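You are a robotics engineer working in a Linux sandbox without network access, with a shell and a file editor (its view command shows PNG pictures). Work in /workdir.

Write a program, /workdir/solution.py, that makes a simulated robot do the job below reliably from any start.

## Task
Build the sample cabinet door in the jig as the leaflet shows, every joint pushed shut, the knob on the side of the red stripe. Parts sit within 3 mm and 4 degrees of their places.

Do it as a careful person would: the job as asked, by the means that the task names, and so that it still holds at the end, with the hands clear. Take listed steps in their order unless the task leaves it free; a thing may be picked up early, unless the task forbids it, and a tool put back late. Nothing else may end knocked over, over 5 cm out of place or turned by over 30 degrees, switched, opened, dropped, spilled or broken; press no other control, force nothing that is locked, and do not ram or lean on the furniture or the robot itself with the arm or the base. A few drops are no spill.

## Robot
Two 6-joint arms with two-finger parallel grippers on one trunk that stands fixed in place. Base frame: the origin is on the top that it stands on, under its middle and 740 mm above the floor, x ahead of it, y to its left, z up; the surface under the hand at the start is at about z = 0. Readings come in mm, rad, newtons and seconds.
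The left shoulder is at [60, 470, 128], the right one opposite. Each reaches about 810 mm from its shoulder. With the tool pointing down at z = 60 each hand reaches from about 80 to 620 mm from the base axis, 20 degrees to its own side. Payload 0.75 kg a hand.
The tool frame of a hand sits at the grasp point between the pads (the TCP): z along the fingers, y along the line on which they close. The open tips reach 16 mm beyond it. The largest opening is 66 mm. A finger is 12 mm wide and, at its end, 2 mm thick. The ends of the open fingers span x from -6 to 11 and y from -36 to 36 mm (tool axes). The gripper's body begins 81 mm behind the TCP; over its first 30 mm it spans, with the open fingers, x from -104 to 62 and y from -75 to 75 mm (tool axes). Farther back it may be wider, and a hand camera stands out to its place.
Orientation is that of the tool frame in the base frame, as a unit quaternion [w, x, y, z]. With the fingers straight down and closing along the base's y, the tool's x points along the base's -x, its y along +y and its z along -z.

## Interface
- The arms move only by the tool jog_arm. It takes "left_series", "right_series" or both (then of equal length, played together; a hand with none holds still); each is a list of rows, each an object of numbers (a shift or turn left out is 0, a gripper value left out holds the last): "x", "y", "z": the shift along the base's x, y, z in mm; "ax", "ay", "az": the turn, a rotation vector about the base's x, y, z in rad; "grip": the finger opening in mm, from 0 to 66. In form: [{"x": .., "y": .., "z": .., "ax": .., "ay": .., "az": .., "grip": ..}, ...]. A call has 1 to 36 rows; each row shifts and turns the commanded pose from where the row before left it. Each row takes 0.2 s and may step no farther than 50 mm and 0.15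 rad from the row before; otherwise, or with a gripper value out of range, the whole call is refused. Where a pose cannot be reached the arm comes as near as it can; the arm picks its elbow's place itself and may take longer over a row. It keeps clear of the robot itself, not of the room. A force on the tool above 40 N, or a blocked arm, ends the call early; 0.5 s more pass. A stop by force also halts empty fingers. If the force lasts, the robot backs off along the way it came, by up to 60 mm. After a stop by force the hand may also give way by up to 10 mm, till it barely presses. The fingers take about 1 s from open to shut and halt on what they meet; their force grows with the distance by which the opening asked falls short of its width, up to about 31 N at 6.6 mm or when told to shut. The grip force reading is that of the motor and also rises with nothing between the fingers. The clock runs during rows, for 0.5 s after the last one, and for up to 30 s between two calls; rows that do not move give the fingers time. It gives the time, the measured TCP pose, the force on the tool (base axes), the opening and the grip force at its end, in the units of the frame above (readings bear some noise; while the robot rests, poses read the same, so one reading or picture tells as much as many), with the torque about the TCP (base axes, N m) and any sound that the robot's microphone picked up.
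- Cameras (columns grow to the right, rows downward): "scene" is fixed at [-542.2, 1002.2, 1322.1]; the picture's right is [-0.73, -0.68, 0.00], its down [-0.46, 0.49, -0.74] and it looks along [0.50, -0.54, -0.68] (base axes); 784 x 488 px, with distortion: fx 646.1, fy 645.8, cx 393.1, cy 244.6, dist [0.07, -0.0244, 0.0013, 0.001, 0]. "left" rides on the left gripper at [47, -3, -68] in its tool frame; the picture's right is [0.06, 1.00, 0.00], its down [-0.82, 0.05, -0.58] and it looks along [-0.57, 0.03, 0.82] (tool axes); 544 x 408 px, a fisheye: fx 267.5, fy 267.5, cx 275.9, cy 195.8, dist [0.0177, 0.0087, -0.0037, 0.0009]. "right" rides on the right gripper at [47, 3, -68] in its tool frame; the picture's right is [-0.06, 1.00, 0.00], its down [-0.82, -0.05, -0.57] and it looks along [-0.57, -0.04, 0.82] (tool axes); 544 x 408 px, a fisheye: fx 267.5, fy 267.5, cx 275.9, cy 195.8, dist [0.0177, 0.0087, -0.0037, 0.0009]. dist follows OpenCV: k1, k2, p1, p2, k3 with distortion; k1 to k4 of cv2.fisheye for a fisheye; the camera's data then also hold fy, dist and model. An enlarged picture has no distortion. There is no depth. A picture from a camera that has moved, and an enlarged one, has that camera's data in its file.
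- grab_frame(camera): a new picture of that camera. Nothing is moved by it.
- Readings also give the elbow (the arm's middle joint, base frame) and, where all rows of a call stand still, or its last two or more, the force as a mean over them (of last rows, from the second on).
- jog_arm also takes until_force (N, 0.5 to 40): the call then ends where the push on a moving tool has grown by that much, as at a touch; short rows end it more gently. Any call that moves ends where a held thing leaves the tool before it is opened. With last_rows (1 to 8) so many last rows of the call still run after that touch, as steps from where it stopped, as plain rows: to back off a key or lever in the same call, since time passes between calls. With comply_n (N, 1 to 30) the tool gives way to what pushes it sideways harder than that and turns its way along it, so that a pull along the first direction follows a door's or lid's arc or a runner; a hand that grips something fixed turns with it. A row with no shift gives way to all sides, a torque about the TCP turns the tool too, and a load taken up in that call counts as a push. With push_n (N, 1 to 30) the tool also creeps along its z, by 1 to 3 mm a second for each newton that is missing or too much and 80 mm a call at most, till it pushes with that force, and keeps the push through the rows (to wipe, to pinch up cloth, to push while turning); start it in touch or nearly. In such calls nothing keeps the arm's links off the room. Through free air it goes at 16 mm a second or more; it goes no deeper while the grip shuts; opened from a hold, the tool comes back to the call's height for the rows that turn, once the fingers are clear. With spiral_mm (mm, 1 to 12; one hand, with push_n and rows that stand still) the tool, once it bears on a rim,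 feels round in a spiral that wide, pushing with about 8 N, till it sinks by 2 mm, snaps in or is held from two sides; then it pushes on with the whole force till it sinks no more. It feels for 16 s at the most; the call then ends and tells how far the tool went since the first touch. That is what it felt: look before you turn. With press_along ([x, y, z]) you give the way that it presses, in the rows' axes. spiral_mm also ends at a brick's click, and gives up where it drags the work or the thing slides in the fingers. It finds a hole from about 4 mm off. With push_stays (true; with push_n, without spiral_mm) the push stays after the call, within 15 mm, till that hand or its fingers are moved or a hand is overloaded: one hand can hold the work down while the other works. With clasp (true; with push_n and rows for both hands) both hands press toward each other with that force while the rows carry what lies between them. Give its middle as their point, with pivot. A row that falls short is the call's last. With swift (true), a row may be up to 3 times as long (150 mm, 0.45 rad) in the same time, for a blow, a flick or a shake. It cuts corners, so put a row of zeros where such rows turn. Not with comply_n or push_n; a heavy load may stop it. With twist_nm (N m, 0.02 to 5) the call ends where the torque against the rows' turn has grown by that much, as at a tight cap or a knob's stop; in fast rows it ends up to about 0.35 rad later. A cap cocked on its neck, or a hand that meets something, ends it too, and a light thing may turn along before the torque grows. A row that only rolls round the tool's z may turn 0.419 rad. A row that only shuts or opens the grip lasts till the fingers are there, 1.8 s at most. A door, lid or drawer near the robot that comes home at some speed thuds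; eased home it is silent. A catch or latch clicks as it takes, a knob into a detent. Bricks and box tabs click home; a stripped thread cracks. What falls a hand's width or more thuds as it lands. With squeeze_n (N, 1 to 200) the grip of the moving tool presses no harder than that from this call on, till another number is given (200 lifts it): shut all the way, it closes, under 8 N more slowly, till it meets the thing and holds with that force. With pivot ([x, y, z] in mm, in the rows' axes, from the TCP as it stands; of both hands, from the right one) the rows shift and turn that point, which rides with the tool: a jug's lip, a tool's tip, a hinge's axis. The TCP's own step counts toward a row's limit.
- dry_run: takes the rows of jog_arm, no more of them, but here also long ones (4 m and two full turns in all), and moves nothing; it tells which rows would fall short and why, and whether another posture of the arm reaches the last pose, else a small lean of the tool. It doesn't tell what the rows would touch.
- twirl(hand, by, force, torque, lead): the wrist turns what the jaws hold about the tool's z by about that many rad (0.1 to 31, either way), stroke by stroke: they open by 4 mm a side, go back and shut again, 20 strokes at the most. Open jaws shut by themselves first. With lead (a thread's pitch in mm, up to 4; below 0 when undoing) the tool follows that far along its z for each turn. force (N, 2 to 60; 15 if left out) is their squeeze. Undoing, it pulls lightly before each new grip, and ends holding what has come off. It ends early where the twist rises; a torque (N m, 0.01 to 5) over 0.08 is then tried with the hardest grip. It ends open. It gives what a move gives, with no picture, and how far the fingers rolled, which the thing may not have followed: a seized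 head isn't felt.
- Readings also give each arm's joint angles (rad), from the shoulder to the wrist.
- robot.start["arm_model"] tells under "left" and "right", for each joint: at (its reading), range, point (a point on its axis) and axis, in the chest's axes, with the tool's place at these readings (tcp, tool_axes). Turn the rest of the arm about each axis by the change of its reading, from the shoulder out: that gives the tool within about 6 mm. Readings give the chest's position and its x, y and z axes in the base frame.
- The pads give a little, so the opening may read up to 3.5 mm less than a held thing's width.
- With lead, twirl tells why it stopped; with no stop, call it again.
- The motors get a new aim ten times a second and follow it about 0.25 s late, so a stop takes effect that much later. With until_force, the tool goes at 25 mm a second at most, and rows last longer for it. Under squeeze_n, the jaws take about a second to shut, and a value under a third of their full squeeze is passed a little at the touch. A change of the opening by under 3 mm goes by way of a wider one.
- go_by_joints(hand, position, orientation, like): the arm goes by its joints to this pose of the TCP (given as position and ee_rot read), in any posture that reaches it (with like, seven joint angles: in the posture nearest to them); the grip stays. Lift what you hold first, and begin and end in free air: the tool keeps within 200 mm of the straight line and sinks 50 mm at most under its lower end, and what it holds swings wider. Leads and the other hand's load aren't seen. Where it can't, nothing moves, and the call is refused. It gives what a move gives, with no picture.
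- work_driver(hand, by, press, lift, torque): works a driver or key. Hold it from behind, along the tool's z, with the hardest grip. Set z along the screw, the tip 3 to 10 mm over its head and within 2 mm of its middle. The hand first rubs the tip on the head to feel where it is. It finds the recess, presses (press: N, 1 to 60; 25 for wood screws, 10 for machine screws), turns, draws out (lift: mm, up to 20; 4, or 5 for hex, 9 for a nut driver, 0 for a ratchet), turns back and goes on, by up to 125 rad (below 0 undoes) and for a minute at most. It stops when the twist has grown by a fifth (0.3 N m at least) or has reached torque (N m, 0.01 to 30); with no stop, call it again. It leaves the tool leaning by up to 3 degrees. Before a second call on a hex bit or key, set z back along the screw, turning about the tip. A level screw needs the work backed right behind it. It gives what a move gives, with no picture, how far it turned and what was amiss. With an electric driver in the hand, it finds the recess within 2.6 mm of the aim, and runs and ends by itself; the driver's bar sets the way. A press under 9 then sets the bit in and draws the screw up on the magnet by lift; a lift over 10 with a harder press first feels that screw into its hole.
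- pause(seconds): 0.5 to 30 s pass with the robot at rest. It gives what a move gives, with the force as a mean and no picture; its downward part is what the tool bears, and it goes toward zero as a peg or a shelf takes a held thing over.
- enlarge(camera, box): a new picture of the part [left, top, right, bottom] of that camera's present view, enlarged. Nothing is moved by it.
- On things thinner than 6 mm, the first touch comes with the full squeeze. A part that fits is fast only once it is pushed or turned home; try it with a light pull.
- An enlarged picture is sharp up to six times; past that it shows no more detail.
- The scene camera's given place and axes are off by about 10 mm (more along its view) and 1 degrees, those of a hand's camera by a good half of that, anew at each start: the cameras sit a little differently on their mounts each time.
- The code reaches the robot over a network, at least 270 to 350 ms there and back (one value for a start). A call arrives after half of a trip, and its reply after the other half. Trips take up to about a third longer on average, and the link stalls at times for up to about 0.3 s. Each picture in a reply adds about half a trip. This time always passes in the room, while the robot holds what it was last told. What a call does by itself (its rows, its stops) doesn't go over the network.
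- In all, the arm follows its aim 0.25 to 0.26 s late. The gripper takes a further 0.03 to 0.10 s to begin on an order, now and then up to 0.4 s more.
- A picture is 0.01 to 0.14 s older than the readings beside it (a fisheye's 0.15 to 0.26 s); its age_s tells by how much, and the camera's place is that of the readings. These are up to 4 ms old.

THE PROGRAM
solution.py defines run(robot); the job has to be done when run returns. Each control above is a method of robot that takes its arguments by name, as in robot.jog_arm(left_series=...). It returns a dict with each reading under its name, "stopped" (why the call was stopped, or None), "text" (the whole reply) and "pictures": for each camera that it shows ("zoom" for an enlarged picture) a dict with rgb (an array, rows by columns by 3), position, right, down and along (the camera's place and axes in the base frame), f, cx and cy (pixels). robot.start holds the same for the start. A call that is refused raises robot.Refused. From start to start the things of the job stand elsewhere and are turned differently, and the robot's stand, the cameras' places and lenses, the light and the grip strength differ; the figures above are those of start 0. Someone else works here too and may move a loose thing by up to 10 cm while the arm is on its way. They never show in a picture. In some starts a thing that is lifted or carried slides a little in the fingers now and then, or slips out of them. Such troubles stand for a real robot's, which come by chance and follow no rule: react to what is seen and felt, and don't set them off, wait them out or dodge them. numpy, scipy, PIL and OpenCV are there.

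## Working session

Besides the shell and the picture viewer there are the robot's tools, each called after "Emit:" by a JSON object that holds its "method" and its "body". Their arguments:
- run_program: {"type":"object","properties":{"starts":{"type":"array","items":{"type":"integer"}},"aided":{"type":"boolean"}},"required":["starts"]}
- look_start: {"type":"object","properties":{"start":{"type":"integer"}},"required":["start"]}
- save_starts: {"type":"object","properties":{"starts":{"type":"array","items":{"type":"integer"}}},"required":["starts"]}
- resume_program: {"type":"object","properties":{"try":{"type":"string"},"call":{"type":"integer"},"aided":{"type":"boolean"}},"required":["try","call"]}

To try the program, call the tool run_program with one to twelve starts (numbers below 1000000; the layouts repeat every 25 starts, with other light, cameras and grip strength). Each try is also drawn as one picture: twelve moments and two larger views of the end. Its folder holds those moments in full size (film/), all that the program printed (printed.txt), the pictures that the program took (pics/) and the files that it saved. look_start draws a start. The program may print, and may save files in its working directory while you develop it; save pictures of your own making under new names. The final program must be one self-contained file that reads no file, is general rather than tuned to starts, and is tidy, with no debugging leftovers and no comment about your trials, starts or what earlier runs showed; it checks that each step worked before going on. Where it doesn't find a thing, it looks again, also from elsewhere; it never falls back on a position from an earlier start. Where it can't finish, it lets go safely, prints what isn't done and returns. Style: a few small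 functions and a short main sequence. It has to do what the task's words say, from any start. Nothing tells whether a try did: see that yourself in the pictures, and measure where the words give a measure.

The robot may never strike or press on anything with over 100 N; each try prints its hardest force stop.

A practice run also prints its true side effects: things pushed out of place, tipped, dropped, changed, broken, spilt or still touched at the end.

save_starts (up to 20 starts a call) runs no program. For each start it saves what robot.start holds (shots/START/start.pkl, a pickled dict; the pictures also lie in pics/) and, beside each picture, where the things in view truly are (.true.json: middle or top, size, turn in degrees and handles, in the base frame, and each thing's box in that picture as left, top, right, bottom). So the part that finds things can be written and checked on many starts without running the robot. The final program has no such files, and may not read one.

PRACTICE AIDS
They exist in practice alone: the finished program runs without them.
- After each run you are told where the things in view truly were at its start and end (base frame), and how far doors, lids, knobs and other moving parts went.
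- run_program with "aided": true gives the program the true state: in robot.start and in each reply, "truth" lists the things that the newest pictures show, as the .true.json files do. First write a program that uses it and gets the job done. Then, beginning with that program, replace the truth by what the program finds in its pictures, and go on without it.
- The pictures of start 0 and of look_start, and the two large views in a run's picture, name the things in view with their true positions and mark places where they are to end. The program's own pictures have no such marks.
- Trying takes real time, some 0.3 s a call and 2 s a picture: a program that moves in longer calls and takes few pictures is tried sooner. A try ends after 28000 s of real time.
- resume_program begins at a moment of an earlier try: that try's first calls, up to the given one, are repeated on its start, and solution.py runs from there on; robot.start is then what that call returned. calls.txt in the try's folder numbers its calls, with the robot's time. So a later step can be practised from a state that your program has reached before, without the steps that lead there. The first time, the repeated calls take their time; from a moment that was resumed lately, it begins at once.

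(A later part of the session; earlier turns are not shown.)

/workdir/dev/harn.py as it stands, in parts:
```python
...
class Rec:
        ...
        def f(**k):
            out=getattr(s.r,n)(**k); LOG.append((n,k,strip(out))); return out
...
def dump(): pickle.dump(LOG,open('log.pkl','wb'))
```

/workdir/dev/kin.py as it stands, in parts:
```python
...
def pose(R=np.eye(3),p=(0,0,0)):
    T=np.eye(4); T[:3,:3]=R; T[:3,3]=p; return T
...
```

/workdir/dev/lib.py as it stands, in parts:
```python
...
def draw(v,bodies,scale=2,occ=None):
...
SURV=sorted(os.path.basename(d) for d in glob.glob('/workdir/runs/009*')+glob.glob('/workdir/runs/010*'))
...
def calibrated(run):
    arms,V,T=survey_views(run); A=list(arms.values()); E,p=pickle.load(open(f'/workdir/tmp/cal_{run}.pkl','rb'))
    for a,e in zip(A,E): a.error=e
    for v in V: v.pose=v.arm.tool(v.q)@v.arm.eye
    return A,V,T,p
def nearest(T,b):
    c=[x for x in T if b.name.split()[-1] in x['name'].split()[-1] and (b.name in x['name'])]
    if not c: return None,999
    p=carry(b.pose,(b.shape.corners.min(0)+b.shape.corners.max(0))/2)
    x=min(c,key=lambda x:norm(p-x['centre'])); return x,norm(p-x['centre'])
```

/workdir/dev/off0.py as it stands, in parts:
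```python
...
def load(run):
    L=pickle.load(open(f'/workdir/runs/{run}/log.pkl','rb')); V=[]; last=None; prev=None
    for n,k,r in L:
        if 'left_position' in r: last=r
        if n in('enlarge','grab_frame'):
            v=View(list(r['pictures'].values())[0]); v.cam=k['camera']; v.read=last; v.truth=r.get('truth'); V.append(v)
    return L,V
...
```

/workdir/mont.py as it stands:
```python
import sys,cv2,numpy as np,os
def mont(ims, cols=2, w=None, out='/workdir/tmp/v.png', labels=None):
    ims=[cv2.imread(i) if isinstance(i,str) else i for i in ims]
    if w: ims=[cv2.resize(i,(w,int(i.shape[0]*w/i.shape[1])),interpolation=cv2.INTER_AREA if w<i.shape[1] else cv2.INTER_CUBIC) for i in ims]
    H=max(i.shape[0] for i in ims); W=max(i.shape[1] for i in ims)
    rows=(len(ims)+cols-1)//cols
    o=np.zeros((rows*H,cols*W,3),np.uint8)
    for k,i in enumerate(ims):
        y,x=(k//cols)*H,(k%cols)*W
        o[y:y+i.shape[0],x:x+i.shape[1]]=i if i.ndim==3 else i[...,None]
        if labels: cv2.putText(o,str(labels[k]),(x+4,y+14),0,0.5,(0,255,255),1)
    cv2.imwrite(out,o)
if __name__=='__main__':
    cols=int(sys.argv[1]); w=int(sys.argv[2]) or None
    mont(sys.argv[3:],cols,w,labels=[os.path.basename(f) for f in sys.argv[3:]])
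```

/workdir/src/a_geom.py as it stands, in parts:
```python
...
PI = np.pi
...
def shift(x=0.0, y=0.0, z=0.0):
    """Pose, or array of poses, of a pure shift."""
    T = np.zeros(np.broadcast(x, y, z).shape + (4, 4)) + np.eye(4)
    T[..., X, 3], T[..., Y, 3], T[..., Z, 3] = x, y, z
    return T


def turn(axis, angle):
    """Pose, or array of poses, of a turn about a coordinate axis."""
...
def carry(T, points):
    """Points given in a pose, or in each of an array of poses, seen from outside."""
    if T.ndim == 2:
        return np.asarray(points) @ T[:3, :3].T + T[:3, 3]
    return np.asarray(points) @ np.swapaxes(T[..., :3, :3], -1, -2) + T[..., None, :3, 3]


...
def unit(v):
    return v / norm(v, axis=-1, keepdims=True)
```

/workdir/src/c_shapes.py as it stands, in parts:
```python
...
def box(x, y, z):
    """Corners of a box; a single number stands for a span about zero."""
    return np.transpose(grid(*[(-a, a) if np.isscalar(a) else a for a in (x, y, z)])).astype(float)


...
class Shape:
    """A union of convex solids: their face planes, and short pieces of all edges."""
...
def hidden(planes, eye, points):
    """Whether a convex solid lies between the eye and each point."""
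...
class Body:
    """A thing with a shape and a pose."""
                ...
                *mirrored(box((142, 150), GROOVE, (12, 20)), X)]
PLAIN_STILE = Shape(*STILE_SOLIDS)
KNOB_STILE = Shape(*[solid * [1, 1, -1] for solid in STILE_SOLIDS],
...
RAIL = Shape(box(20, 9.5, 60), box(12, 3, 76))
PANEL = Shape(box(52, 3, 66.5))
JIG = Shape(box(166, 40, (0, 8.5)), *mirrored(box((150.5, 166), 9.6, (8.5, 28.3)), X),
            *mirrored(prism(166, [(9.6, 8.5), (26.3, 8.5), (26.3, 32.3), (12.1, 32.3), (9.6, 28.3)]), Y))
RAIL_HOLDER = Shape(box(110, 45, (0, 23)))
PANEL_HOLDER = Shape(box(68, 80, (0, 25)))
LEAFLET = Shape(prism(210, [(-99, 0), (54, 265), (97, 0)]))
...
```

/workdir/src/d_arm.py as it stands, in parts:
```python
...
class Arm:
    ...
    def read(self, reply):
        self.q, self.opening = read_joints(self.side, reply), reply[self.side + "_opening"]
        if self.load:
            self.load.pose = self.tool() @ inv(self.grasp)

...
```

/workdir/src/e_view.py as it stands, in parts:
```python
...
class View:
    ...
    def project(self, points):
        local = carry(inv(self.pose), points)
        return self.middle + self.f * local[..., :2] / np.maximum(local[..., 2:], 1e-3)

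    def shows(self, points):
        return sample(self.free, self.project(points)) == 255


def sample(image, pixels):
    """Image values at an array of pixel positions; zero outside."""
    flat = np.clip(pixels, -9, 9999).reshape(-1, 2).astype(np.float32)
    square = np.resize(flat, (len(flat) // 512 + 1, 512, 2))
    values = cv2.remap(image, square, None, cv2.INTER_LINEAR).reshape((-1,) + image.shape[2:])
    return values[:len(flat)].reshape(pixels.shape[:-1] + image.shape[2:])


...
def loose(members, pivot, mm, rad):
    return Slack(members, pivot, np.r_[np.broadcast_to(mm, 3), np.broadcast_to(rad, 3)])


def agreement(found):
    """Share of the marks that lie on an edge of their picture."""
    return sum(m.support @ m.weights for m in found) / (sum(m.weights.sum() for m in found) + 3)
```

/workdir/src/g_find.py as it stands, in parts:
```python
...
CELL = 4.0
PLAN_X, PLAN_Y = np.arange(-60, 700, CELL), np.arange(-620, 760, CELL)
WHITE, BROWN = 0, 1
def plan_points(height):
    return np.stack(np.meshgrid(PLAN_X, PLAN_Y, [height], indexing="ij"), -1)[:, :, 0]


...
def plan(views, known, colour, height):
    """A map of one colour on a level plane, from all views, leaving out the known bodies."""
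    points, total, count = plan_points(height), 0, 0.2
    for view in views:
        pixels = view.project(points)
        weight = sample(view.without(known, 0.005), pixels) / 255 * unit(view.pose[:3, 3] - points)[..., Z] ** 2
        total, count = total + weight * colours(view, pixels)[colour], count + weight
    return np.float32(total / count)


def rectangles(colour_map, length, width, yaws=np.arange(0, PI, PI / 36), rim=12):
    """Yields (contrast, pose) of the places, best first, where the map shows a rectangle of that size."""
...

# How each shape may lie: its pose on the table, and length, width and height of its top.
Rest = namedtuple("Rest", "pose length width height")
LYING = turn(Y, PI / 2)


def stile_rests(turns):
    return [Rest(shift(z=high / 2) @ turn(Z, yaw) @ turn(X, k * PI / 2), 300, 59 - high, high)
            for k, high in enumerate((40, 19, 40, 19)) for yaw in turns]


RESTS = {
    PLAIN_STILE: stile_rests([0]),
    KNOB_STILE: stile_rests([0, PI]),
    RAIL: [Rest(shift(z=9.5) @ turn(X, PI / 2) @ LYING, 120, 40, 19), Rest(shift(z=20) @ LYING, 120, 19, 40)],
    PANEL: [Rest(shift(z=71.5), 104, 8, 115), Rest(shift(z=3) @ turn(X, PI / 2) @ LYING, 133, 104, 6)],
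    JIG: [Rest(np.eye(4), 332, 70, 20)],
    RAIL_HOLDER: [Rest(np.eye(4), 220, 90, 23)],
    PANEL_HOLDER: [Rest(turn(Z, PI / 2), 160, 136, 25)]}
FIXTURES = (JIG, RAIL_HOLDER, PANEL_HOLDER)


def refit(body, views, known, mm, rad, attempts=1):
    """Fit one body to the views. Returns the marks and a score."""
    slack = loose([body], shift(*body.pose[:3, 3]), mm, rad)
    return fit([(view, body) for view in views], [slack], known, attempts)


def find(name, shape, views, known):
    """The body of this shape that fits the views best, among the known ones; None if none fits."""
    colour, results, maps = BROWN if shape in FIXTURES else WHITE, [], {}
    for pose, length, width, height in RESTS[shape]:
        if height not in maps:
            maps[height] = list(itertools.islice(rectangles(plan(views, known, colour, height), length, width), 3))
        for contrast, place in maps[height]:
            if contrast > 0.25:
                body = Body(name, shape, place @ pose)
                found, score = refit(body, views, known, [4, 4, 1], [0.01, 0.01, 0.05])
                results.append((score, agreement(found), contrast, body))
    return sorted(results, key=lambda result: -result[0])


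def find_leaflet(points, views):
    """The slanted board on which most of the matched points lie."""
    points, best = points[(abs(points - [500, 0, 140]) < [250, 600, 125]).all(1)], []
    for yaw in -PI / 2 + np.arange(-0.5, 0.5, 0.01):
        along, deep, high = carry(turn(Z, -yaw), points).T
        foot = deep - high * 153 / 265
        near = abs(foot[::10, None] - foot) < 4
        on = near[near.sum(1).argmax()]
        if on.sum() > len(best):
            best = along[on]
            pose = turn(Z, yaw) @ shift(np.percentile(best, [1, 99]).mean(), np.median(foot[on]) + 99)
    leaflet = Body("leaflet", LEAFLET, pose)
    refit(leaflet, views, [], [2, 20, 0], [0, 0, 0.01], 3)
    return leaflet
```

View /workdir/tmp/v.png

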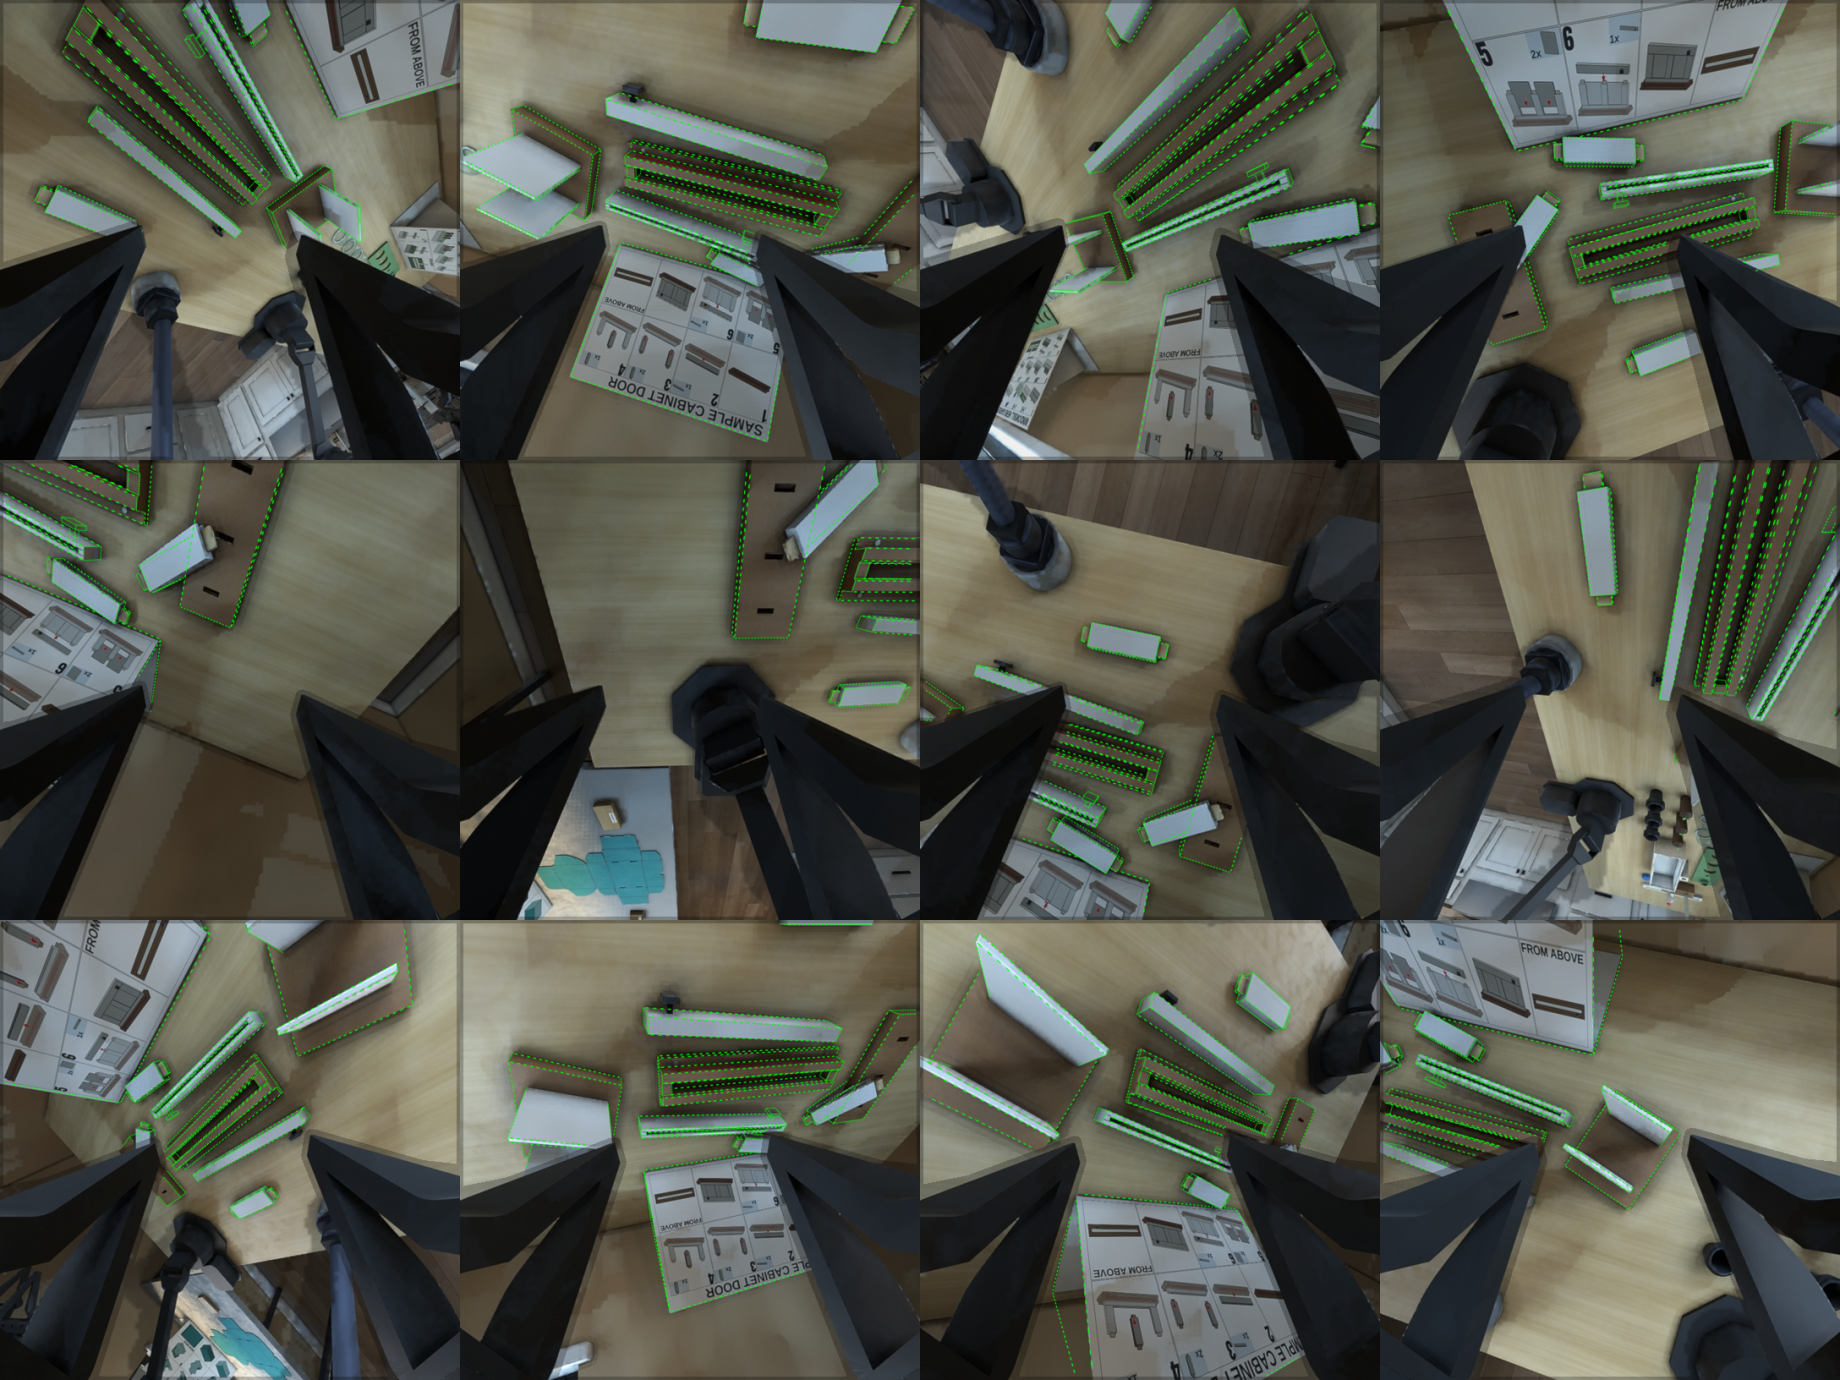

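```bash
cd /workdir && python3 - <<'EOF'
s=open('/workdir/src/c_shapes.py').read()
s=s.replace('''PLAIN_STILE = Shape(''','''STILE = Shape(box(150, 9.5, 20))
PLAIN_STILE = Shape(''')
open('/workdir/src/c_shapes.py','w').write(s)
s=open('/workdir/src/g_find.py').read()
s=s.replace("np.arange(-620, 760, CELL)","np.arange(-560, 760, CELL)").replace("plan_points(height), 0, 0.2","plan_points(height), 0, 0.3")
a=s.index('# How each shape may lie'); b=s.index('def find_leaflet')
s=s[:a]+'''# How each shape may lie: its pose on the table, and length, width and height of its top.
Rest = namedtuple("Rest", "pose length width height")
RESTS = {
    STILE: [Rest(shift(z=20), 300, 19, 40), Rest(shift(z=9.5) @ turn(X, PI / 2), 300, 40, 19)],
    RAIL: [Rest(shift(z=9.5) @ turn(X, PI / 2) @ turn(Y, PI / 2), 120, 40, 19),
           Rest(shift(z=20) @ turn(Y, PI / 2), 120, 19, 40)],
    PANEL: [Rest(shift(z=71.5), 104, 8, 115), Rest(shift(z=3) @ turn(X, PI / 2), 104, 133, 6)],
    JIG: [Rest(np.eye(4), 332, 70, 20)],
    RAIL_HOLDER: [Rest(np.eye(4), 220, 90, 23)],
    PANEL_HOLDER: [Rest(np.eye(4), 136, 160, 25)]}
FIXTURES = (JIG, RAIL_HOLDER, PANEL_HOLDER)
LEANS = [shift(z=4 + 70 * abs(tilt)) @ turn(Y, tilt) for tilt in (-0.33, -0.15, 0, 0.15, 0.33)] + [
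    shift(z=6) @ turn(X, tilt) for tilt in (-0.35, 0.35)]


def refit(body, views, known, mm, rad, attempts=1):
    """Fit one body to the views. Returns the marks and a score."""
    slack = loose([body], shift(*body.pose[:3, 3]), mm, rad)
    return fit([(view, body) for view in views], [slack], known, attempts)


def find(shape, views, known):
    """The body of this shape that the views show best beside the known ones, and its merit."""
    def tried(pose, mm, rad):
        body = Body("thing", shape, pose)
        found, score = refit(body, views, known, mm, rad)
        return body, agreement(found), score

    results = []
    for rest in RESTS[shape]:
        colour_map = plan(views, known, BROWN if shape in FIXTURES else WHITE, rest.height)
        for contrast, place in itertools.islice(rectangles(colour_map, rest.length, rest.width), 2):
            body, share, score = tried(place @ rest.pose, [4, 4, 1], [0.01, 0.01, 0.05])
            results.append((contrast * share, share, score, body, place @ rest.pose))
    merit, share, score, body, _ = max(results, key=lambda result: result[0])
    if shape not in FIXTURES and merit < 0.55:
        rest = RESTS[shape][shape is not RAIL]
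        colour_map = plan(views, known, WHITE, rest.height + 8)
        contrast, place = next(rectangles(colour_map, rest.length, rest.width))
        for lean in LEANS:
            leaning, new_share, new_score = tried(place @ shift(z=rest.height / 2) @ lean @ shift(z=-rest.height / 2)
                                                  @ rest.pose, 6, 0.1)
            if new_score > score + 5 and new_share > share:
                body, share, score = leaning, new_share, new_score
    return body, share, merit


def tints(body, rows, facing, views, known):
    """Log colour of each row of points on a face of a body in each view, and weights for the views."""
    points, solids = carry(body.pose, rows), np.vstack([b.planes for b in {body, *known}])
    normal, logs, weights = body.pose[:3, :3] @ facing, [np.zeros((len(rows), 3))], [0.1]
    for view in views:
        eye = view.pose[:3, 3]
        way = eye - points.mean((0, 1))
        clear = ~hidden(solids, eye, points.reshape(-1, 3) + normal).reshape(points.shape[:2])
        seen = (clear & view.shows(points)).all(0)
        if seen.any() and unit(way) @ normal > 0.25:
            logs.append(np.log(sample(view.rgb, view.project(points[:, seen])).mean(1) + 3))
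            weights.append(seen.mean() * min(view.f * (way @ normal) / (way @ way), 2) ** 2)
    return np.array(logs), np.array(weights) / sum(weights)


def grooved(body, side, depth, half_length, views, known):
    """How much darker the middle of a narrow face is than its rims; `side` is the face's normal."""
    along = np.linspace(-half_length, half_length, 24)[:, None] * np.cross(side, [0, 1, 0])
    rows = np.array([along + np.multiply(side, depth) + [0, y, 0] for y in (-6.5, 0, 6.5)])
    logs, weights = tints(body, rows, side, views, known)
    return weights @ (logs.mean(2) @ [0.5, -1, 0.5]), 1 - weights[0]


def knobbed(body, views, known):
    """How much darker than a stile the place of the knob is."""
    spots = np.array([[[x, y, z] for x in np.linspace(114, 126, 4)] for y, z in ((-25.5, 0), (0, 0))])
    up = body.pose[Z, :3]
    logs, weights = tints(body, spots + np.array([[[11, 3, 11]], [[0, 9.5, 20]]]) * up, up, views, known)
    return weights @ (logs.mean(2) @ [-1, 1])


def redness(jig, side, views, known):
    rows = np.array([[[x, 26.3 * side, z] for x in np.linspace(-120, 120, 24)] for z in (20, 24, 28)])
    logs, weights = tints(jig, rows, [0, side, 0], views, known)
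    return weights @ (logs @ [1, -1, 0]), 1 - weights[0]


'''+s[b:]
open('/workdir/src/g_find.py','w').write(s)
EOF
cat > tmp/t15.py <<'EOF'
exec(open('/workdir/dev/lib.py').read())
ims=[]
for run in SURV[int(sys.argv[1])::int(sys.argv[2])]:
    t=time.time(); A,V0,T,p=calibrated(run); V=[v for v in V0 if v.wide]
    K=[find_leaflet(p,V)]; o=[]
    for n,s in [('jig',JIG),('panel',PANEL),('panel',PANEL),('stile',STILE),('stile',STILE),('rail',RAIL),('rail',RAIL),('rail',RAIL),('rail holder',RAIL_HOLDER),('panel holder',PANEL_HOLDER)]:
        b,sh,m=find(s,V,K); b.name=n; K.append(b); o.append(f'{n[0]}{sh*100:.0f}/{m*100:.0f}/e{nearest(T,b)[1]%999:.0f}')
    print(run[-2:],*o,round(time.time()-t))
    pickle.dump([(b.name,b.pose) for b in K],open(f'tmp/found_{run}.pkl','wb'))
    if run[-2:] in sys.argv[3:]: ims+=[draw(v,K,1) for v in V]
if ims: mont(ims[:12],4,460)
EOF
(python3 tmp/t15.py 0 2 > tmp/o1 & python3 tmp/t15.py 1 2 > tmp/o2; wait; sort tmp/o1 tmp/o2)
```

```text
50 j65/33/e0 p60/42/e2 p61/38/e3 s68/58/e9 s72/43/e1 r69/63/e2 r70/61/e2 r70/35/e3 r65/25/e2 p64/24/e3 23
51 j63/34/e0 p39/15/e531 p34/13/e488 s73/59/e9 s73/46/e3 r72/52/e3 r42/17/e534 r38/13/e496 r69/26/e2 p20/7/e54 25
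52 j63/32/e0 p57/38/e5 p56/37/e4 s75/62/e10 s73/43/e4 r69/63/e4 r71/59/e4 r70/48/e4 r69/27/e5 p62/20/e3 20
53 j60/28/e0 p56/36/e3 p58/34/e4 s68/50/e5 s69/41/e5 r67/61/e6 r68/59/e6 r67/58/e6 r66/28/e7 p45/16/e16 20
54 j63/28/e0 p58/43/e6 p54/31/e7 s69/56/e16 s69/40/e7 r70/62/e8 r69/59/e8 r68/54/e9 r64/25/e9 p32/9/e32 18
55 j65/36/e0 p59/42/e6 p43/19/e344 s70/60/e17 s72/43/e7 r71/60/e7 r68/60/e7 r65/55/e9 r65/23/e8 p46/21/e21 19
56 j65/34/e0 p60/37/e3 p56/36/e3 s71/54/e7 s72/34/e2 r71/61/e2 r68/48/e3 r71/60/e3 r67/26/e3 p67/28/e3 19
57 j66/31/e0 p39/19/e448 p42/17/e366 s77/65/e16 s40/16/e161 r66/32/e148 r71/30/e5 r47/25/e377 r68/29/e3 p30/7/e21 20
58 j59/30/e0 p61/37/e3 p55/24/e333 s70/58/e11 s68/37/e2 r67/59/e3 r67/54/e2 r45/13/e324 r68/30/e3 p30/8/e12 18
59 j61/31/e0 p59/40/e1 p62/38/e2 s74/63/e11 s71/40/e2 r69/60/e2 r66/56/e3 r67/55/e3 r67/24/e3 p70/19/e2 16
60 j59/30/e0 p59/39/e2 p48/24/e2 s71/61/e9 s69/38/e2 r69/59/e2 r65/58/e2 r69/49/e4 r68/26/e4 p66/19/e3 20
61 j62/31/e0 p53/30/e2 p56/28/e2 s70/56/e9 s69/40/e5 r69/64/e3 r67/58/e2 r68/57/e6 r65/26/e5 p59/18/e2 18
62 j58/29/e0 p60/40/e5 p57/34/e5 s73/58/e17 s70/39/e7 r67/54/e11 r73/55/e11 r69/48/e8 r64/23/e9 p64/22/e5 19
63 j64/33/e0 p63/39/e6 p56/24/e5 s67/53/e9 s71/38/e6 r72/66/e3 r70/61/e6 r68/52/e4 r69/28/e5 p37/15/e25 20
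64 j64/32/e0 p61/30/e5 p60/30/e5 s67/53/e15 s70/45/e5 r73/64/e5 r67/55/e5 r70/54/e7 r68/26/e6 p65/17/e6 20
66 j62/31/e0 p37/13/e430 p38/14/e544 s70/58/e13 s72/44/e6 r64/48/e1 r38/13/e427 r43/13/e444 r30/11/e433 p44/12/e17 22
68 j64/32/e0 p42/13/e457 p40/15/e563 s71/54/e10 s71/46/e5 r67/56/e3 r34/15/e484 r28/12/e377 r70/30/e4 p32/11/e0 23
69 j61/33/e0 p49/21/e16 p34/14/e692 s74/59/e4 s69/53/e9 r67/58/e9 r72/54/e9 r69/53/e10 r66/28/e9 p39/12/e16 20
70 j62/31/e0 p58/29/e8 p58/28/e8 s64/49/e10 s70/39/e8 r69/58/e9 r67/56/e8 r69/52/e9 r61/26/e7 p25/7/e50 23
71 j65/40/e0 p52/24/e4 p52/23/e4 s74/44/e11 s69/35/e3 r68/56/e4 r67/45/e2 r71/38/e1 r64/27/e3 p67/26/e4 22
72 j65/32/e0 p60/34/e5 p63/30/e6 s72/60/e5 s73/45/e5 r70/60/e7 r69/56/e7 r66/54/e7 r67/27/e6 p66/17/e6 20
73 j62/31/e0 p61/34/e2 p31/12/e449 s69/51/e9 s72/41/e3 r68/59/e2 r66/55/e1 r44/14/e443 r66/27/e2 p13/4/e979 21
74 j59/28/e0 p60/33/e4 p50/31/e4 s68/57/e9 s72/45/e5 r67/55/e7 r66/54/e7 r54/24/e19 r68/31/e5 p66/17/e4 10
```

```bash
cd /workdir && cat > tmp/t16.py <<'EOF'
exec(open('/workdir/dev/lib.py').read())
ims=[]
for r in sys.argv[1:]:
    run=[s for s in SURV if s.endswith(r)][0]; A,V0,T,p=calibrated(run); V=[v for v in V0 if v.wide]
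    K=[find_leaflet(p,V)]; print(r,round(nearest(T,K[0])[1]))
    for h in (19,115):
        m=plan(V,K,WHITE,h); im=cv2.cvtColor(np.uint8(np.clip(m*200+50,0,255)),cv2.COLOR_GRAY2BGR); im=cv2.resize(im,None,fx=2,fy=2)
        for x in T:
            if x['name'] in('door panel','end rail','middle rail'): cv2.circle(im,(int((x['centre'][1]-PLAN_Y[0])/2),int((x['centre'][0]-PLAN_X[0])/2)),3,(0,0,255),-1)
        ims.append(im[::-1,::-1])
mont(ims,2,660)
EOF
python3 tmp/t16.py 51 66 57 73
```

```text
51 3
66 6
57 9
73 3
```

View /workdir/tmp/v.png

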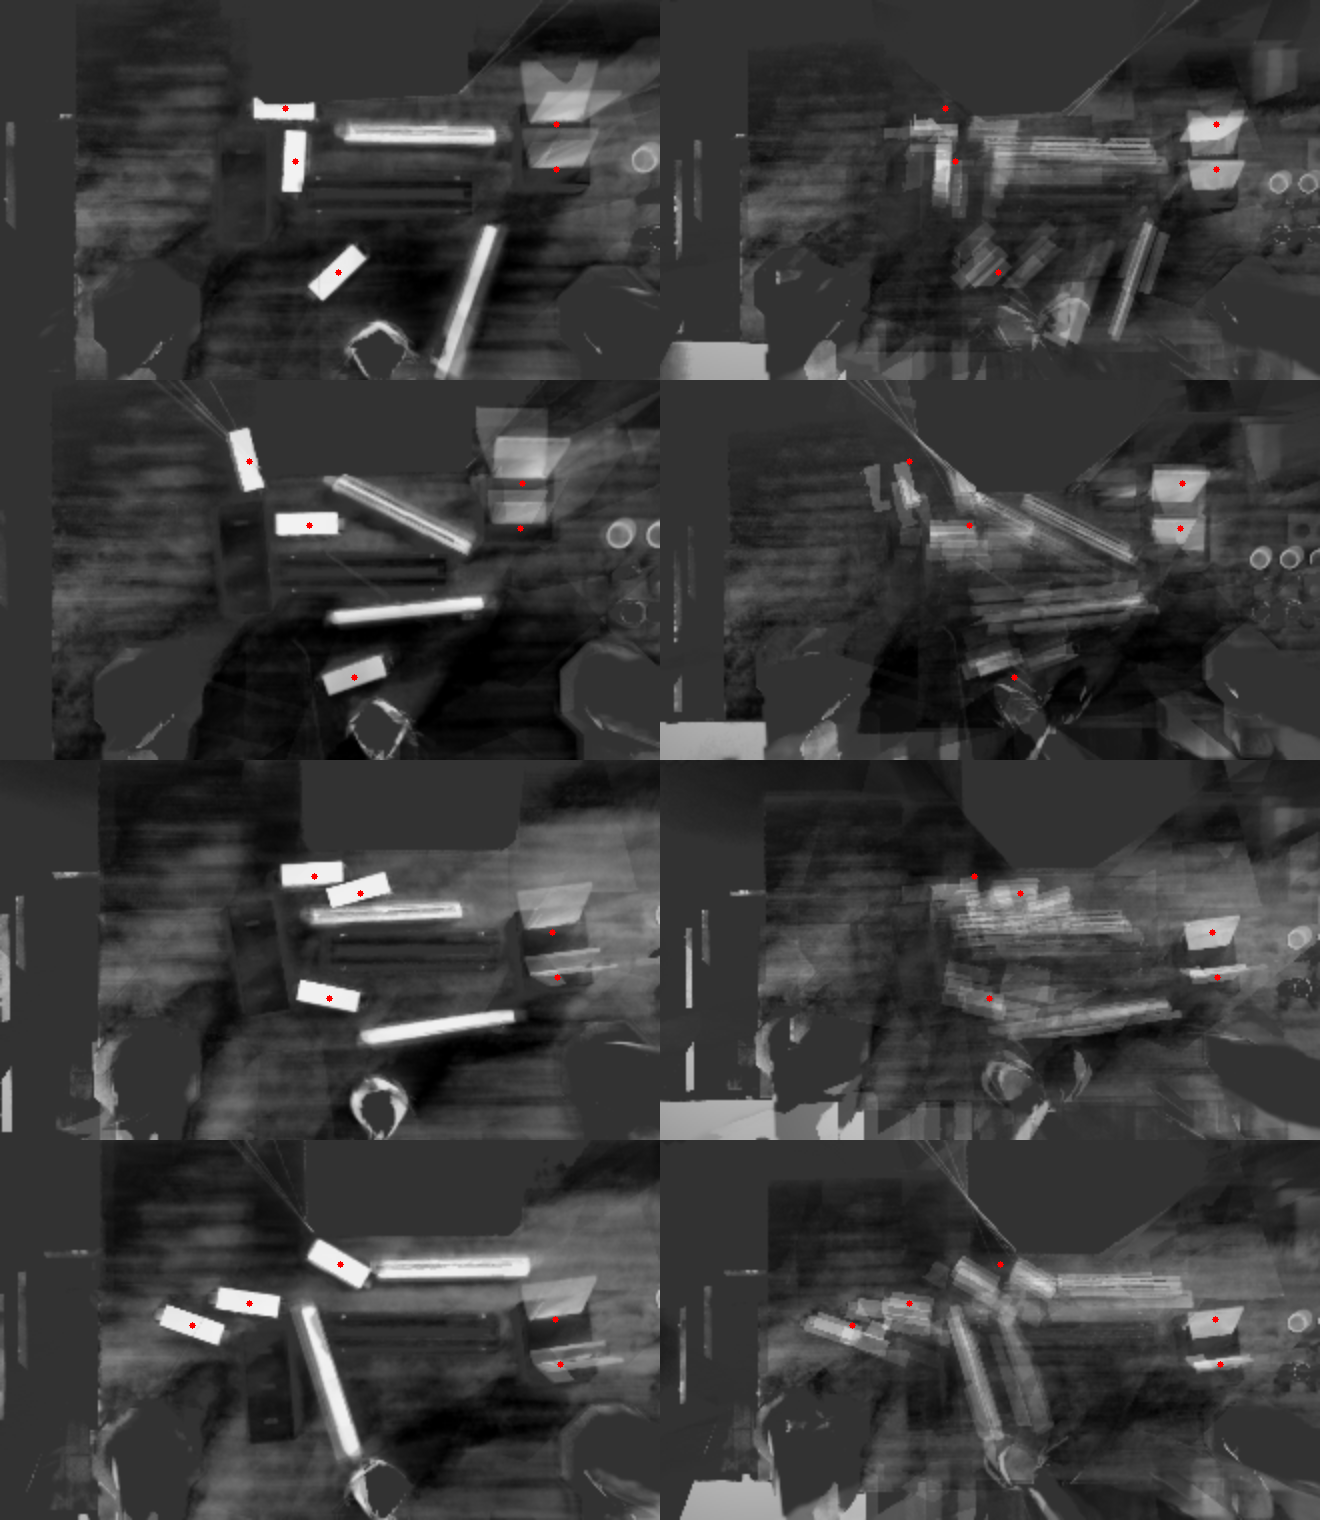

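```bash
cd /workdir && python3 - <<'EOF'
s=open('/workdir/src/g_find.py').read()
s=s.replace('''Rest = namedtuple("Rest", "pose length width height")''','''Rest = namedtuple("Rest", "pose length width heights")''')
a=s.index('RESTS = {'); b=s.index('FIXTURES = (')
s=s[:a]+'''RESTS = {
    STILE: [Rest(shift(z=9.5) @ turn(X, PI / 2), 300, 40, [19]), Rest(shift(z=20), 300, 19, [40])],
    RAIL: [Rest(shift(z=9.5) @ turn(X, PI / 2) @ turn(Y, PI / 2), 120, 40, [19]),
           Rest(shift(z=20) @ turn(Y, PI / 2), 120, 19, [40])],
    PANEL: [Rest(shift(z=3) @ turn(X, PI / 2), 104, 133, [6]), Rest(shift(z=71.5), 104, 8, [32, 132])],
    JIG: [Rest(np.eye(4), 332, 70, [20])],
    RAIL_HOLDER: [Rest(np.eye(4), 220, 90, [23])],
    PANEL_HOLDER: [Rest(np.eye(4), 136, 160, [25])]}
'''+s[b:]
a=s.index('def find(shape'); b=s.index('def tints')
s=s[:a]+'''def find(shape, views, known):
    """The body of this shape that the views show best beside the known ones, and how well it fits."""
    def places(rest, lift=0):
        colour = BROWN if shape in FIXTURES else WHITE
        colour_map = np.mean([plan(views, known, colour, height + lift) for height in rest.heights], 0)
        return rectangles(colour_map, rest.length, rest.width)

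    def tried(pose, contrast, mm, rad):
        body = Body("thing", shape, pose)
        share = agreement(refit(body, views, known, mm, rad)[0])
        return contrast * share ** 3, share, body

    results = [tried(place @ rest.pose, contrast, [5, 5, 1], [0.01, 0.01, 0.05]) for rest in RESTS[shape]
               for contrast, place in itertools.islice(places(rest), 3)]
    best = max(results, key=lambda result: result[0])
    if shape not in FIXTURES and best[1] < 0.62:
        rest = RESTS[shape][0]
        contrast, place = next(places(rest, 8))
        middle = shift(*rest.pose[:3, 3])
        results += [tried(place @ middle @ lean @ inv(middle) @ rest.pose, 0.9 * contrast, 6, 0.1) for lean in LEANS]
    return max(results, key=lambda result: result[0])[:0:-1]


'''+s[b:]
open('/workdir/src/g_find.py','w').write(s)
s=open('/workdir/tmp/t15.py').read()
s=s.replace("('panel',PANEL),('panel',PANEL),","").replace("('rail holder'","('panel',PANEL),('panel',PANEL),('rail holder'").replace("b,sh,m=","b,sh=").replace("/{m*100:.0f}","")
open('/workdir/tmp/t15.py','w').write(s)
EOF
(python3 tmp/t15.py 0 2 > tmp/o1 & python3 tmp/t15.py 1 2 > tmp/o2; wait; sort tmp/o1 tmp/o2)
```

```text
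50 j65/e0 s68/e9 s72/e1 r70/e2 r69/e2 r70/e3 p60/e2 p58/e2 r65/e2 p64/e3 20
51 j63/e0 s73/e9 s73/e3 r71/e3 r69/e2 r71/e3 p56/e4 p57/e2 r69/e2 p29/e54 19
52 j63/e0 s75/e10 s73/e4 r69/e4 r71/e4 r70/e4 p57/e5 p57/e4 r69/e5 p62/e3 18
53 j60/e0 s68/e5 s69/e5 r67/e6 r68/e6 r67/e6 p56/e3 p58/e4 r66/e7 p61/e6 18
54 j63/e0 s69/e16 s69/e7 r70/e8 r69/e8 r68/e9 p57/e6 p57/e4 r64/e9 p37/e25 19
55 j65/e0 s70/e16 s72/e7 r71/e7 r68/e7 r65/e9 p59/e6 p37/e96 r64/e8 p46/e21 20
56 j65/e0 s71/e7 s73/e2 r71/e2 r68/e4 r71/e3 p56/e3 p62/e3 r66/e3 p67/e3 22
57 j66/e0 s77/e16 s75/e7 r71/e4 r72/e6 r71/e5 p63/e10 p61/e9 r67/e3 p41/e18 17
58 j59/e0 s70/e11 s68/e2 r67/e3 r68/e4 r67/e2 p61/e3 p57/e2 r68/e3 p55/e3 18
59 j61/e0 s74/e11 s71/e2 r69/e2 r67/e3 r66/e3 p62/e2 p59/e1 r67/e3 p70/e2 18
60 j60/e0 s71/e9 s69/e2 r69/e2 r64/e2 r70/e4 p60/e2 p49/e2 r68/e4 p66/e3 23
61 j62/e0 s70/e9 s70/e6 r69/e3 r68/e6 r67/e2 p53/e2 p56/e2 r65/e5 p59/e2 19
62 j58/e0 s73/e17 s70/e7 r69/e11 r66/e10 r69/e8 p60/e5 p57/e5 r64/e9 p64/e5 22
63 j65/e0 s68/e9 s71/e6 r72/e3 r70/e6 r65/e4 p63/e6 p39/e398 r69/e5 p46/e33 17
64 j64/e0 s67/e15 s70/e5 r73/e5 r69/e6 r67/e5 p62/e5 p60/e5 r66/e6 p66/e6 18
66 j62/e0 s70/e13 s72/e6 r70/e4 r70/e5 r64/e1 p52/e7 p56/e6 r32/e436 p53/e7 19
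68 j64/e0 s71/e10 s71/e5 r73/e4 r71/e2 r67/e3 p56/e4 p64/e5 r70/e4 p34/e999 17
69 j62/e0 s74/e4 s69/e9 r73/e9 r67/e9 r69/e10 p38/e532 p36/e101 r67/e9 p38/e18 18
70 j62/e0 s64/e10 s69/e8 r69/e9 r67/e8 r63/e11 p58/e8 p57/e8 r62/e7 p64/e8 20
71 j65/e0 s74/e11 s69/e3 r68/e4 r67/e2 r71/e1 p53/e4 p53/e4 r64/e3 p66/e4 19
72 j65/e0 s72/e5 s73/e5 r70/e7 r69/e7 r66/e7 p60/e5 p29/e795 r67/e6 p32/e45 12
73 j62/e0 s69/e9 s72/e3 r71/e3 r67/e2 r66/e1 p60/e2 p56/e2 r66/e2 p29/e1 19
74 j59/e0 s68/e9 s72/e5 r67/e7 r66/e7 r65/e5 p60/e4 p49/e5 r68/e5 p66/e4 10
```

```bash
cd /workdir && cat > tmp/t17.py <<'EOF'
exec(open('/workdir/dev/lib.py').read())
SH={'leaflet':LEAFLET,'jig':JIG,'panel':PANEL,'stile':STILE,'rail':RAIL,'rail holder':RAIL_HOLDER,'panel holder':PANEL_HOLDER}
for run in SURV[int(sys.argv[1])::int(sys.argv[2])]:
    A,V0,T,p=calibrated(run); V=[v for v in V0 if v.wide]
    K=[Body(n,SH[n],P) for n,P in pickle.load(open(f'tmp/found_{run}.pkl','rb'))]; o=[]
    jig=K[1]; o.append('red '+' '.join('%.2f(%.1f)'%redness(jig,s,V,K) for s in (1,-1)))
    for b in K[2:4]:
        x,e=nearest(T,b); g=grooved(b,np.array([0,0,1.]),20,135,V,K)[0]; P=b.pose; k=[]
        for F in (np.eye(4),turn(Z,PI),turn(X,PI),turn(Y,PI)):
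            b.pose=P@F; k.append(knobbed(b,V,K))
        b.pose=P; o.append(f"| {x['name'][0]} g{g:.2f} k"+' '.join(f'{q:.1f}' for q in k))
    for b in K[4:7]:
        x,e=nearest(T,b); s=np.sign(b.pose[:2,0]@[np.cos(np.radians(x['yaw'])),np.sin(np.radians(x['yaw']))])
        o.append(f"| {x['name'][0]} "+' '.join('%.2f(%.1f)'%grooved(b,np.array([s*k,0,0.]),20,50,V,K) for k in (1,-1)))
    print(run[-2:],*o)
EOF
(python3 tmp/t17.py 0 2 > tmp/o1 & python3 tmp/t17.py 1 2 > tmp/o2; wait; sort tmp/o1 tmp/o2 | sed 's/0\././g')
```

```text
Traceback (most recent call last):
  File "/workdir/tmp/t17.py", line 6, in <module>
    jig=K[1]; o.append('red '+' '.join('%.2f(%.1f)'%redness(jig,s,V,K) for s in (1,-1)))
                              ~~~~~~~~^^^^^^^^^^^^^^^^^^^^^^^^^^^^^^^^^^^^^^^^^^^^^^^^^
  File "/workdir/tmp/t17.py", line 6, in <genexpr>
    jig=K[1]; o.append('red '+' '.join('%.2f(%.1f)'%redness(jig,s,V,K) for s in (1,-1)))
                                       ~~~~~~~~~~~~^~~~~~~~~~~~~~~~~~~
TypeError: only length-1 arrays can be converted to Python scalars
Traceback (most recent call last):
  File "/workdir/tmp/t17.py", line 6, in <module>
    jig=K[1]; o.append('red '+' '.join('%.2f(%.1f)'%redness(jig,s,V,K) for s in (1,-1)))
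                              ~~~~~~~~^^^^^^^^^^^^^^^^^^^^^^^^^^^^^^^^^^^^^^^^^^^^^^^^^
  File "/workdir/tmp/t17.py", line 6, in <genexpr>
    jig=K[1]; o.append('red '+' '.join('%.2f(%.1f)'%redness(jig,s,V,K) for s in (1,-1)))
                                       ~~~~~~~~~~~~^~~~~~~~~~~~~~~~~~~
TypeError: only length-1 arrays can be converted to Python scalars
```

```bash
cd /workdir && sed -i 's/return weights @ (logs @ \[1, -1, 0\]), 1 - weights\[0\]/return weights @ (logs @ [1, -1, 0]).max(1), 1 - weights[0]/' src/g_find.py && (python3 tmp/t17.py 0 2 > tmp/o1 & python3 tmp/t17.py 1 2 > tmp/o2; wait; sort tmp/o1 tmp/o2 | sed 's/0\././g')
```

```text
50 red .48(.6) .00(.0) | k g.00 k1.0 1.2 .4 .9 | p g1.34 k-.2 -.2 -.6 -.9 | m .00(.0) .30(.7) | e .00(.0) -.02(.7) | e .30(.6) .02(.2)
51 red .54(.6) .00(.0) | k g-.00 k1.3 .5 .3 .6 | p g1.14 k-.7 -.2 -.4 -.7 | m .23(.8) .12(.5) | e .14(.7) -.00(.4) | e .32(.8) .00(.0)
52 red .52(.6) .00(.0) | k g.00 k1.2 .5 .3 .9 | p g1.25 k-.8 -.4 .2 -.6 | e .31(.9) -.01(.4) | m .34(.8) .00(.0) | e .00(.0) -.03(.7)
53 red .38(.6) .00(.0) | k g-.00 k1.4 .6 .5 .9 | p g1.18 k-.4 -.2 -.1 -.7 | m .19(.8) .00(.0) | e .16(.6) -.02(.6) | e .14(.6) -.01(.8)
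54 red .18(.2) .05(.3) | k g-.00 k1.3 .4 .5 .7 | p g1.27 k-.7 -.5 -.7 -.7 | e .00(.0) .02(.8) | e .00(.0) -.03(.8) | m .02(.1) .00(.0)
55 red .40(.6) .00(.0) | k g.00 k.8 1.2 .4 1.3 | p g1.34 k-.7 -.6 -.0 -.9 | e .00(.0) -.04(.8) | e .00(.0) -.01(.7) | m .00(.0) .12(.7)
56 red .46(.6) .00(.0) | k g.00 k1.1 1.2 .2 .7 | p g1.37 k-.8 .1 -.3 -.6 | e .00(.0) -.01(.7) | m .18(.2) .29(.7) | e .00(.0) .06(.5)
57 red .60(.6) .00(.0) | k g-.00 k.6 1.3 .4 .9 | p g1.28 k-.4 -.2 -.3 -.7 | e .10(.5) .00(.0) | m .00(.0) .30(.6) | e .43(.8) .00(.0)
58 red .55(.6) .00(.0) | k g-.00 k1.5 .7 .3 .9 | p g1.24 k-.6 -.5 -.5 -.8 | m .02(.2) .16(.8) | e .27(.8) .00(.0) | e .08(.2) .01(.6)
59 red .54(.6) .00(.0) | k g.00 k.7 1.3 .4 1.0 | p g.91 k-.4 -.3 -.3 -.5 | e .00(.0) -.02(.7) | e .39(.7) .00(.0) | m .17(.5) .00(.0)
60 red .52(.6) .00(.0) | k g.00 k.9 1.3 .3 .8 | p g1.11 k-.2 -.4 -.2 -.6 | e .00(.0) .00(1.0) | m .16(.6) .00(.0) | e .00(.0) .04(.6)
61 red .44(.6) .00(.0) | k g-.00 k.7 1.1 .3 .7 | p g1.01 k-.2 -.3 -.1 -.7 | m .08(.5) -.05(.8) | e .00(.0) -.01(.7) | e .06(.7) .00(.0)
62 red .46(.6) .00(.0) | k g-.00 k1.3 .3 .3 .8 | p g1.22 k-.9 -.5 -.2 -.4 | m .00(.0) .00(.0) | e .00(.0) .00(.0) | e -.12(.7) .00(.0)
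63 red .45(.6) .00(.0) | k g-.00 k1.4 .5 .3 .9 | p g1.25 k-.5 -.5 -.4 -.6 | e .00(.0) -.01(.6) | e .23(.4) -.00(.8) | m .02(.6) .04(.4)
64 red .46(.6) .00(.0) | k g.00 k1.3 .5 .6 .6 | p g1.19 k.1 -.3 -.5 -.2 | e .00(.0) -.02(.8) | e .19(.7) .00(.0) | m .20(.7) .00(.0)
66 red .52(.6) .00(.0) | k g-.00 k.9 1.2 .4 .7 | p g1.30 k-.3 .5 -.1 -.4 | e .35(.8) .00(.0) | m .08(.5) .15(.5) | e .00(.0) -.01(.8)
68 red .47(.6) .00(.0) | k g-.00 k1.3 .4 .6 .6 | p g1.54 k-.5 .4 -.2 -.8 | e .31(.8) .05(.6) | e .00(.0) .01(.7) | m .00(.0) .38(.7)
69 red .60(.6) .00(.0) | k g-.00 k1.5 .6 .9 .7 | p g.90 k-.2 -.5 -.5 .2 | e .00(.0) -.01(.7) | m .23(.8) .00(.0) | e .00(.0) .00(.2)
70 red .39(.6) .00(.0) | k g-.01 k1.3 .3 .3 .7 | p g1.06 k-.4 -.5 -.1 -.1 | e .00(.0) .07(.5) | m .48(.7) .00(.0) | e -.35(.7) .00(.0)
71 red .44(.5) .00(.0) | k g.00 k.8 1.2 .5 1.2 | p g1.18 k-.5 -.5 -.4 -.3 | e .00(.0) .04(.5) | e .18(.8) .00(.0) | m .06(.3) .25(.7)
72 red .00(.0) .06(.3) | k g.00 k.9 1.4 .3 .7 | p g1.15 k-.5 -.6 -.1 -.6 | e .20(.7) .00(.0) | m .23(.8) .00(.0) | e .32(.6) .00(.3)
73 red .47(.6) .00(.0) | k g.00 k1.4 .5 1.1 .6 | p g1.14 k-.4 -.0 -.1 -.4 | e .00(.0) .01(.8) | m .00(.0) .07(.5) | e .00(.1) .00(.0)
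74 red .46(.6) .00(.0) | k g-.00 k1.2 .4 .4 .9 | p g1.27 k-.8 -.3 .1 -.7 | m .00(.0) .26(.7) | e .00(.0) -.03(.8) | e .18(.8) .02(.7)
```

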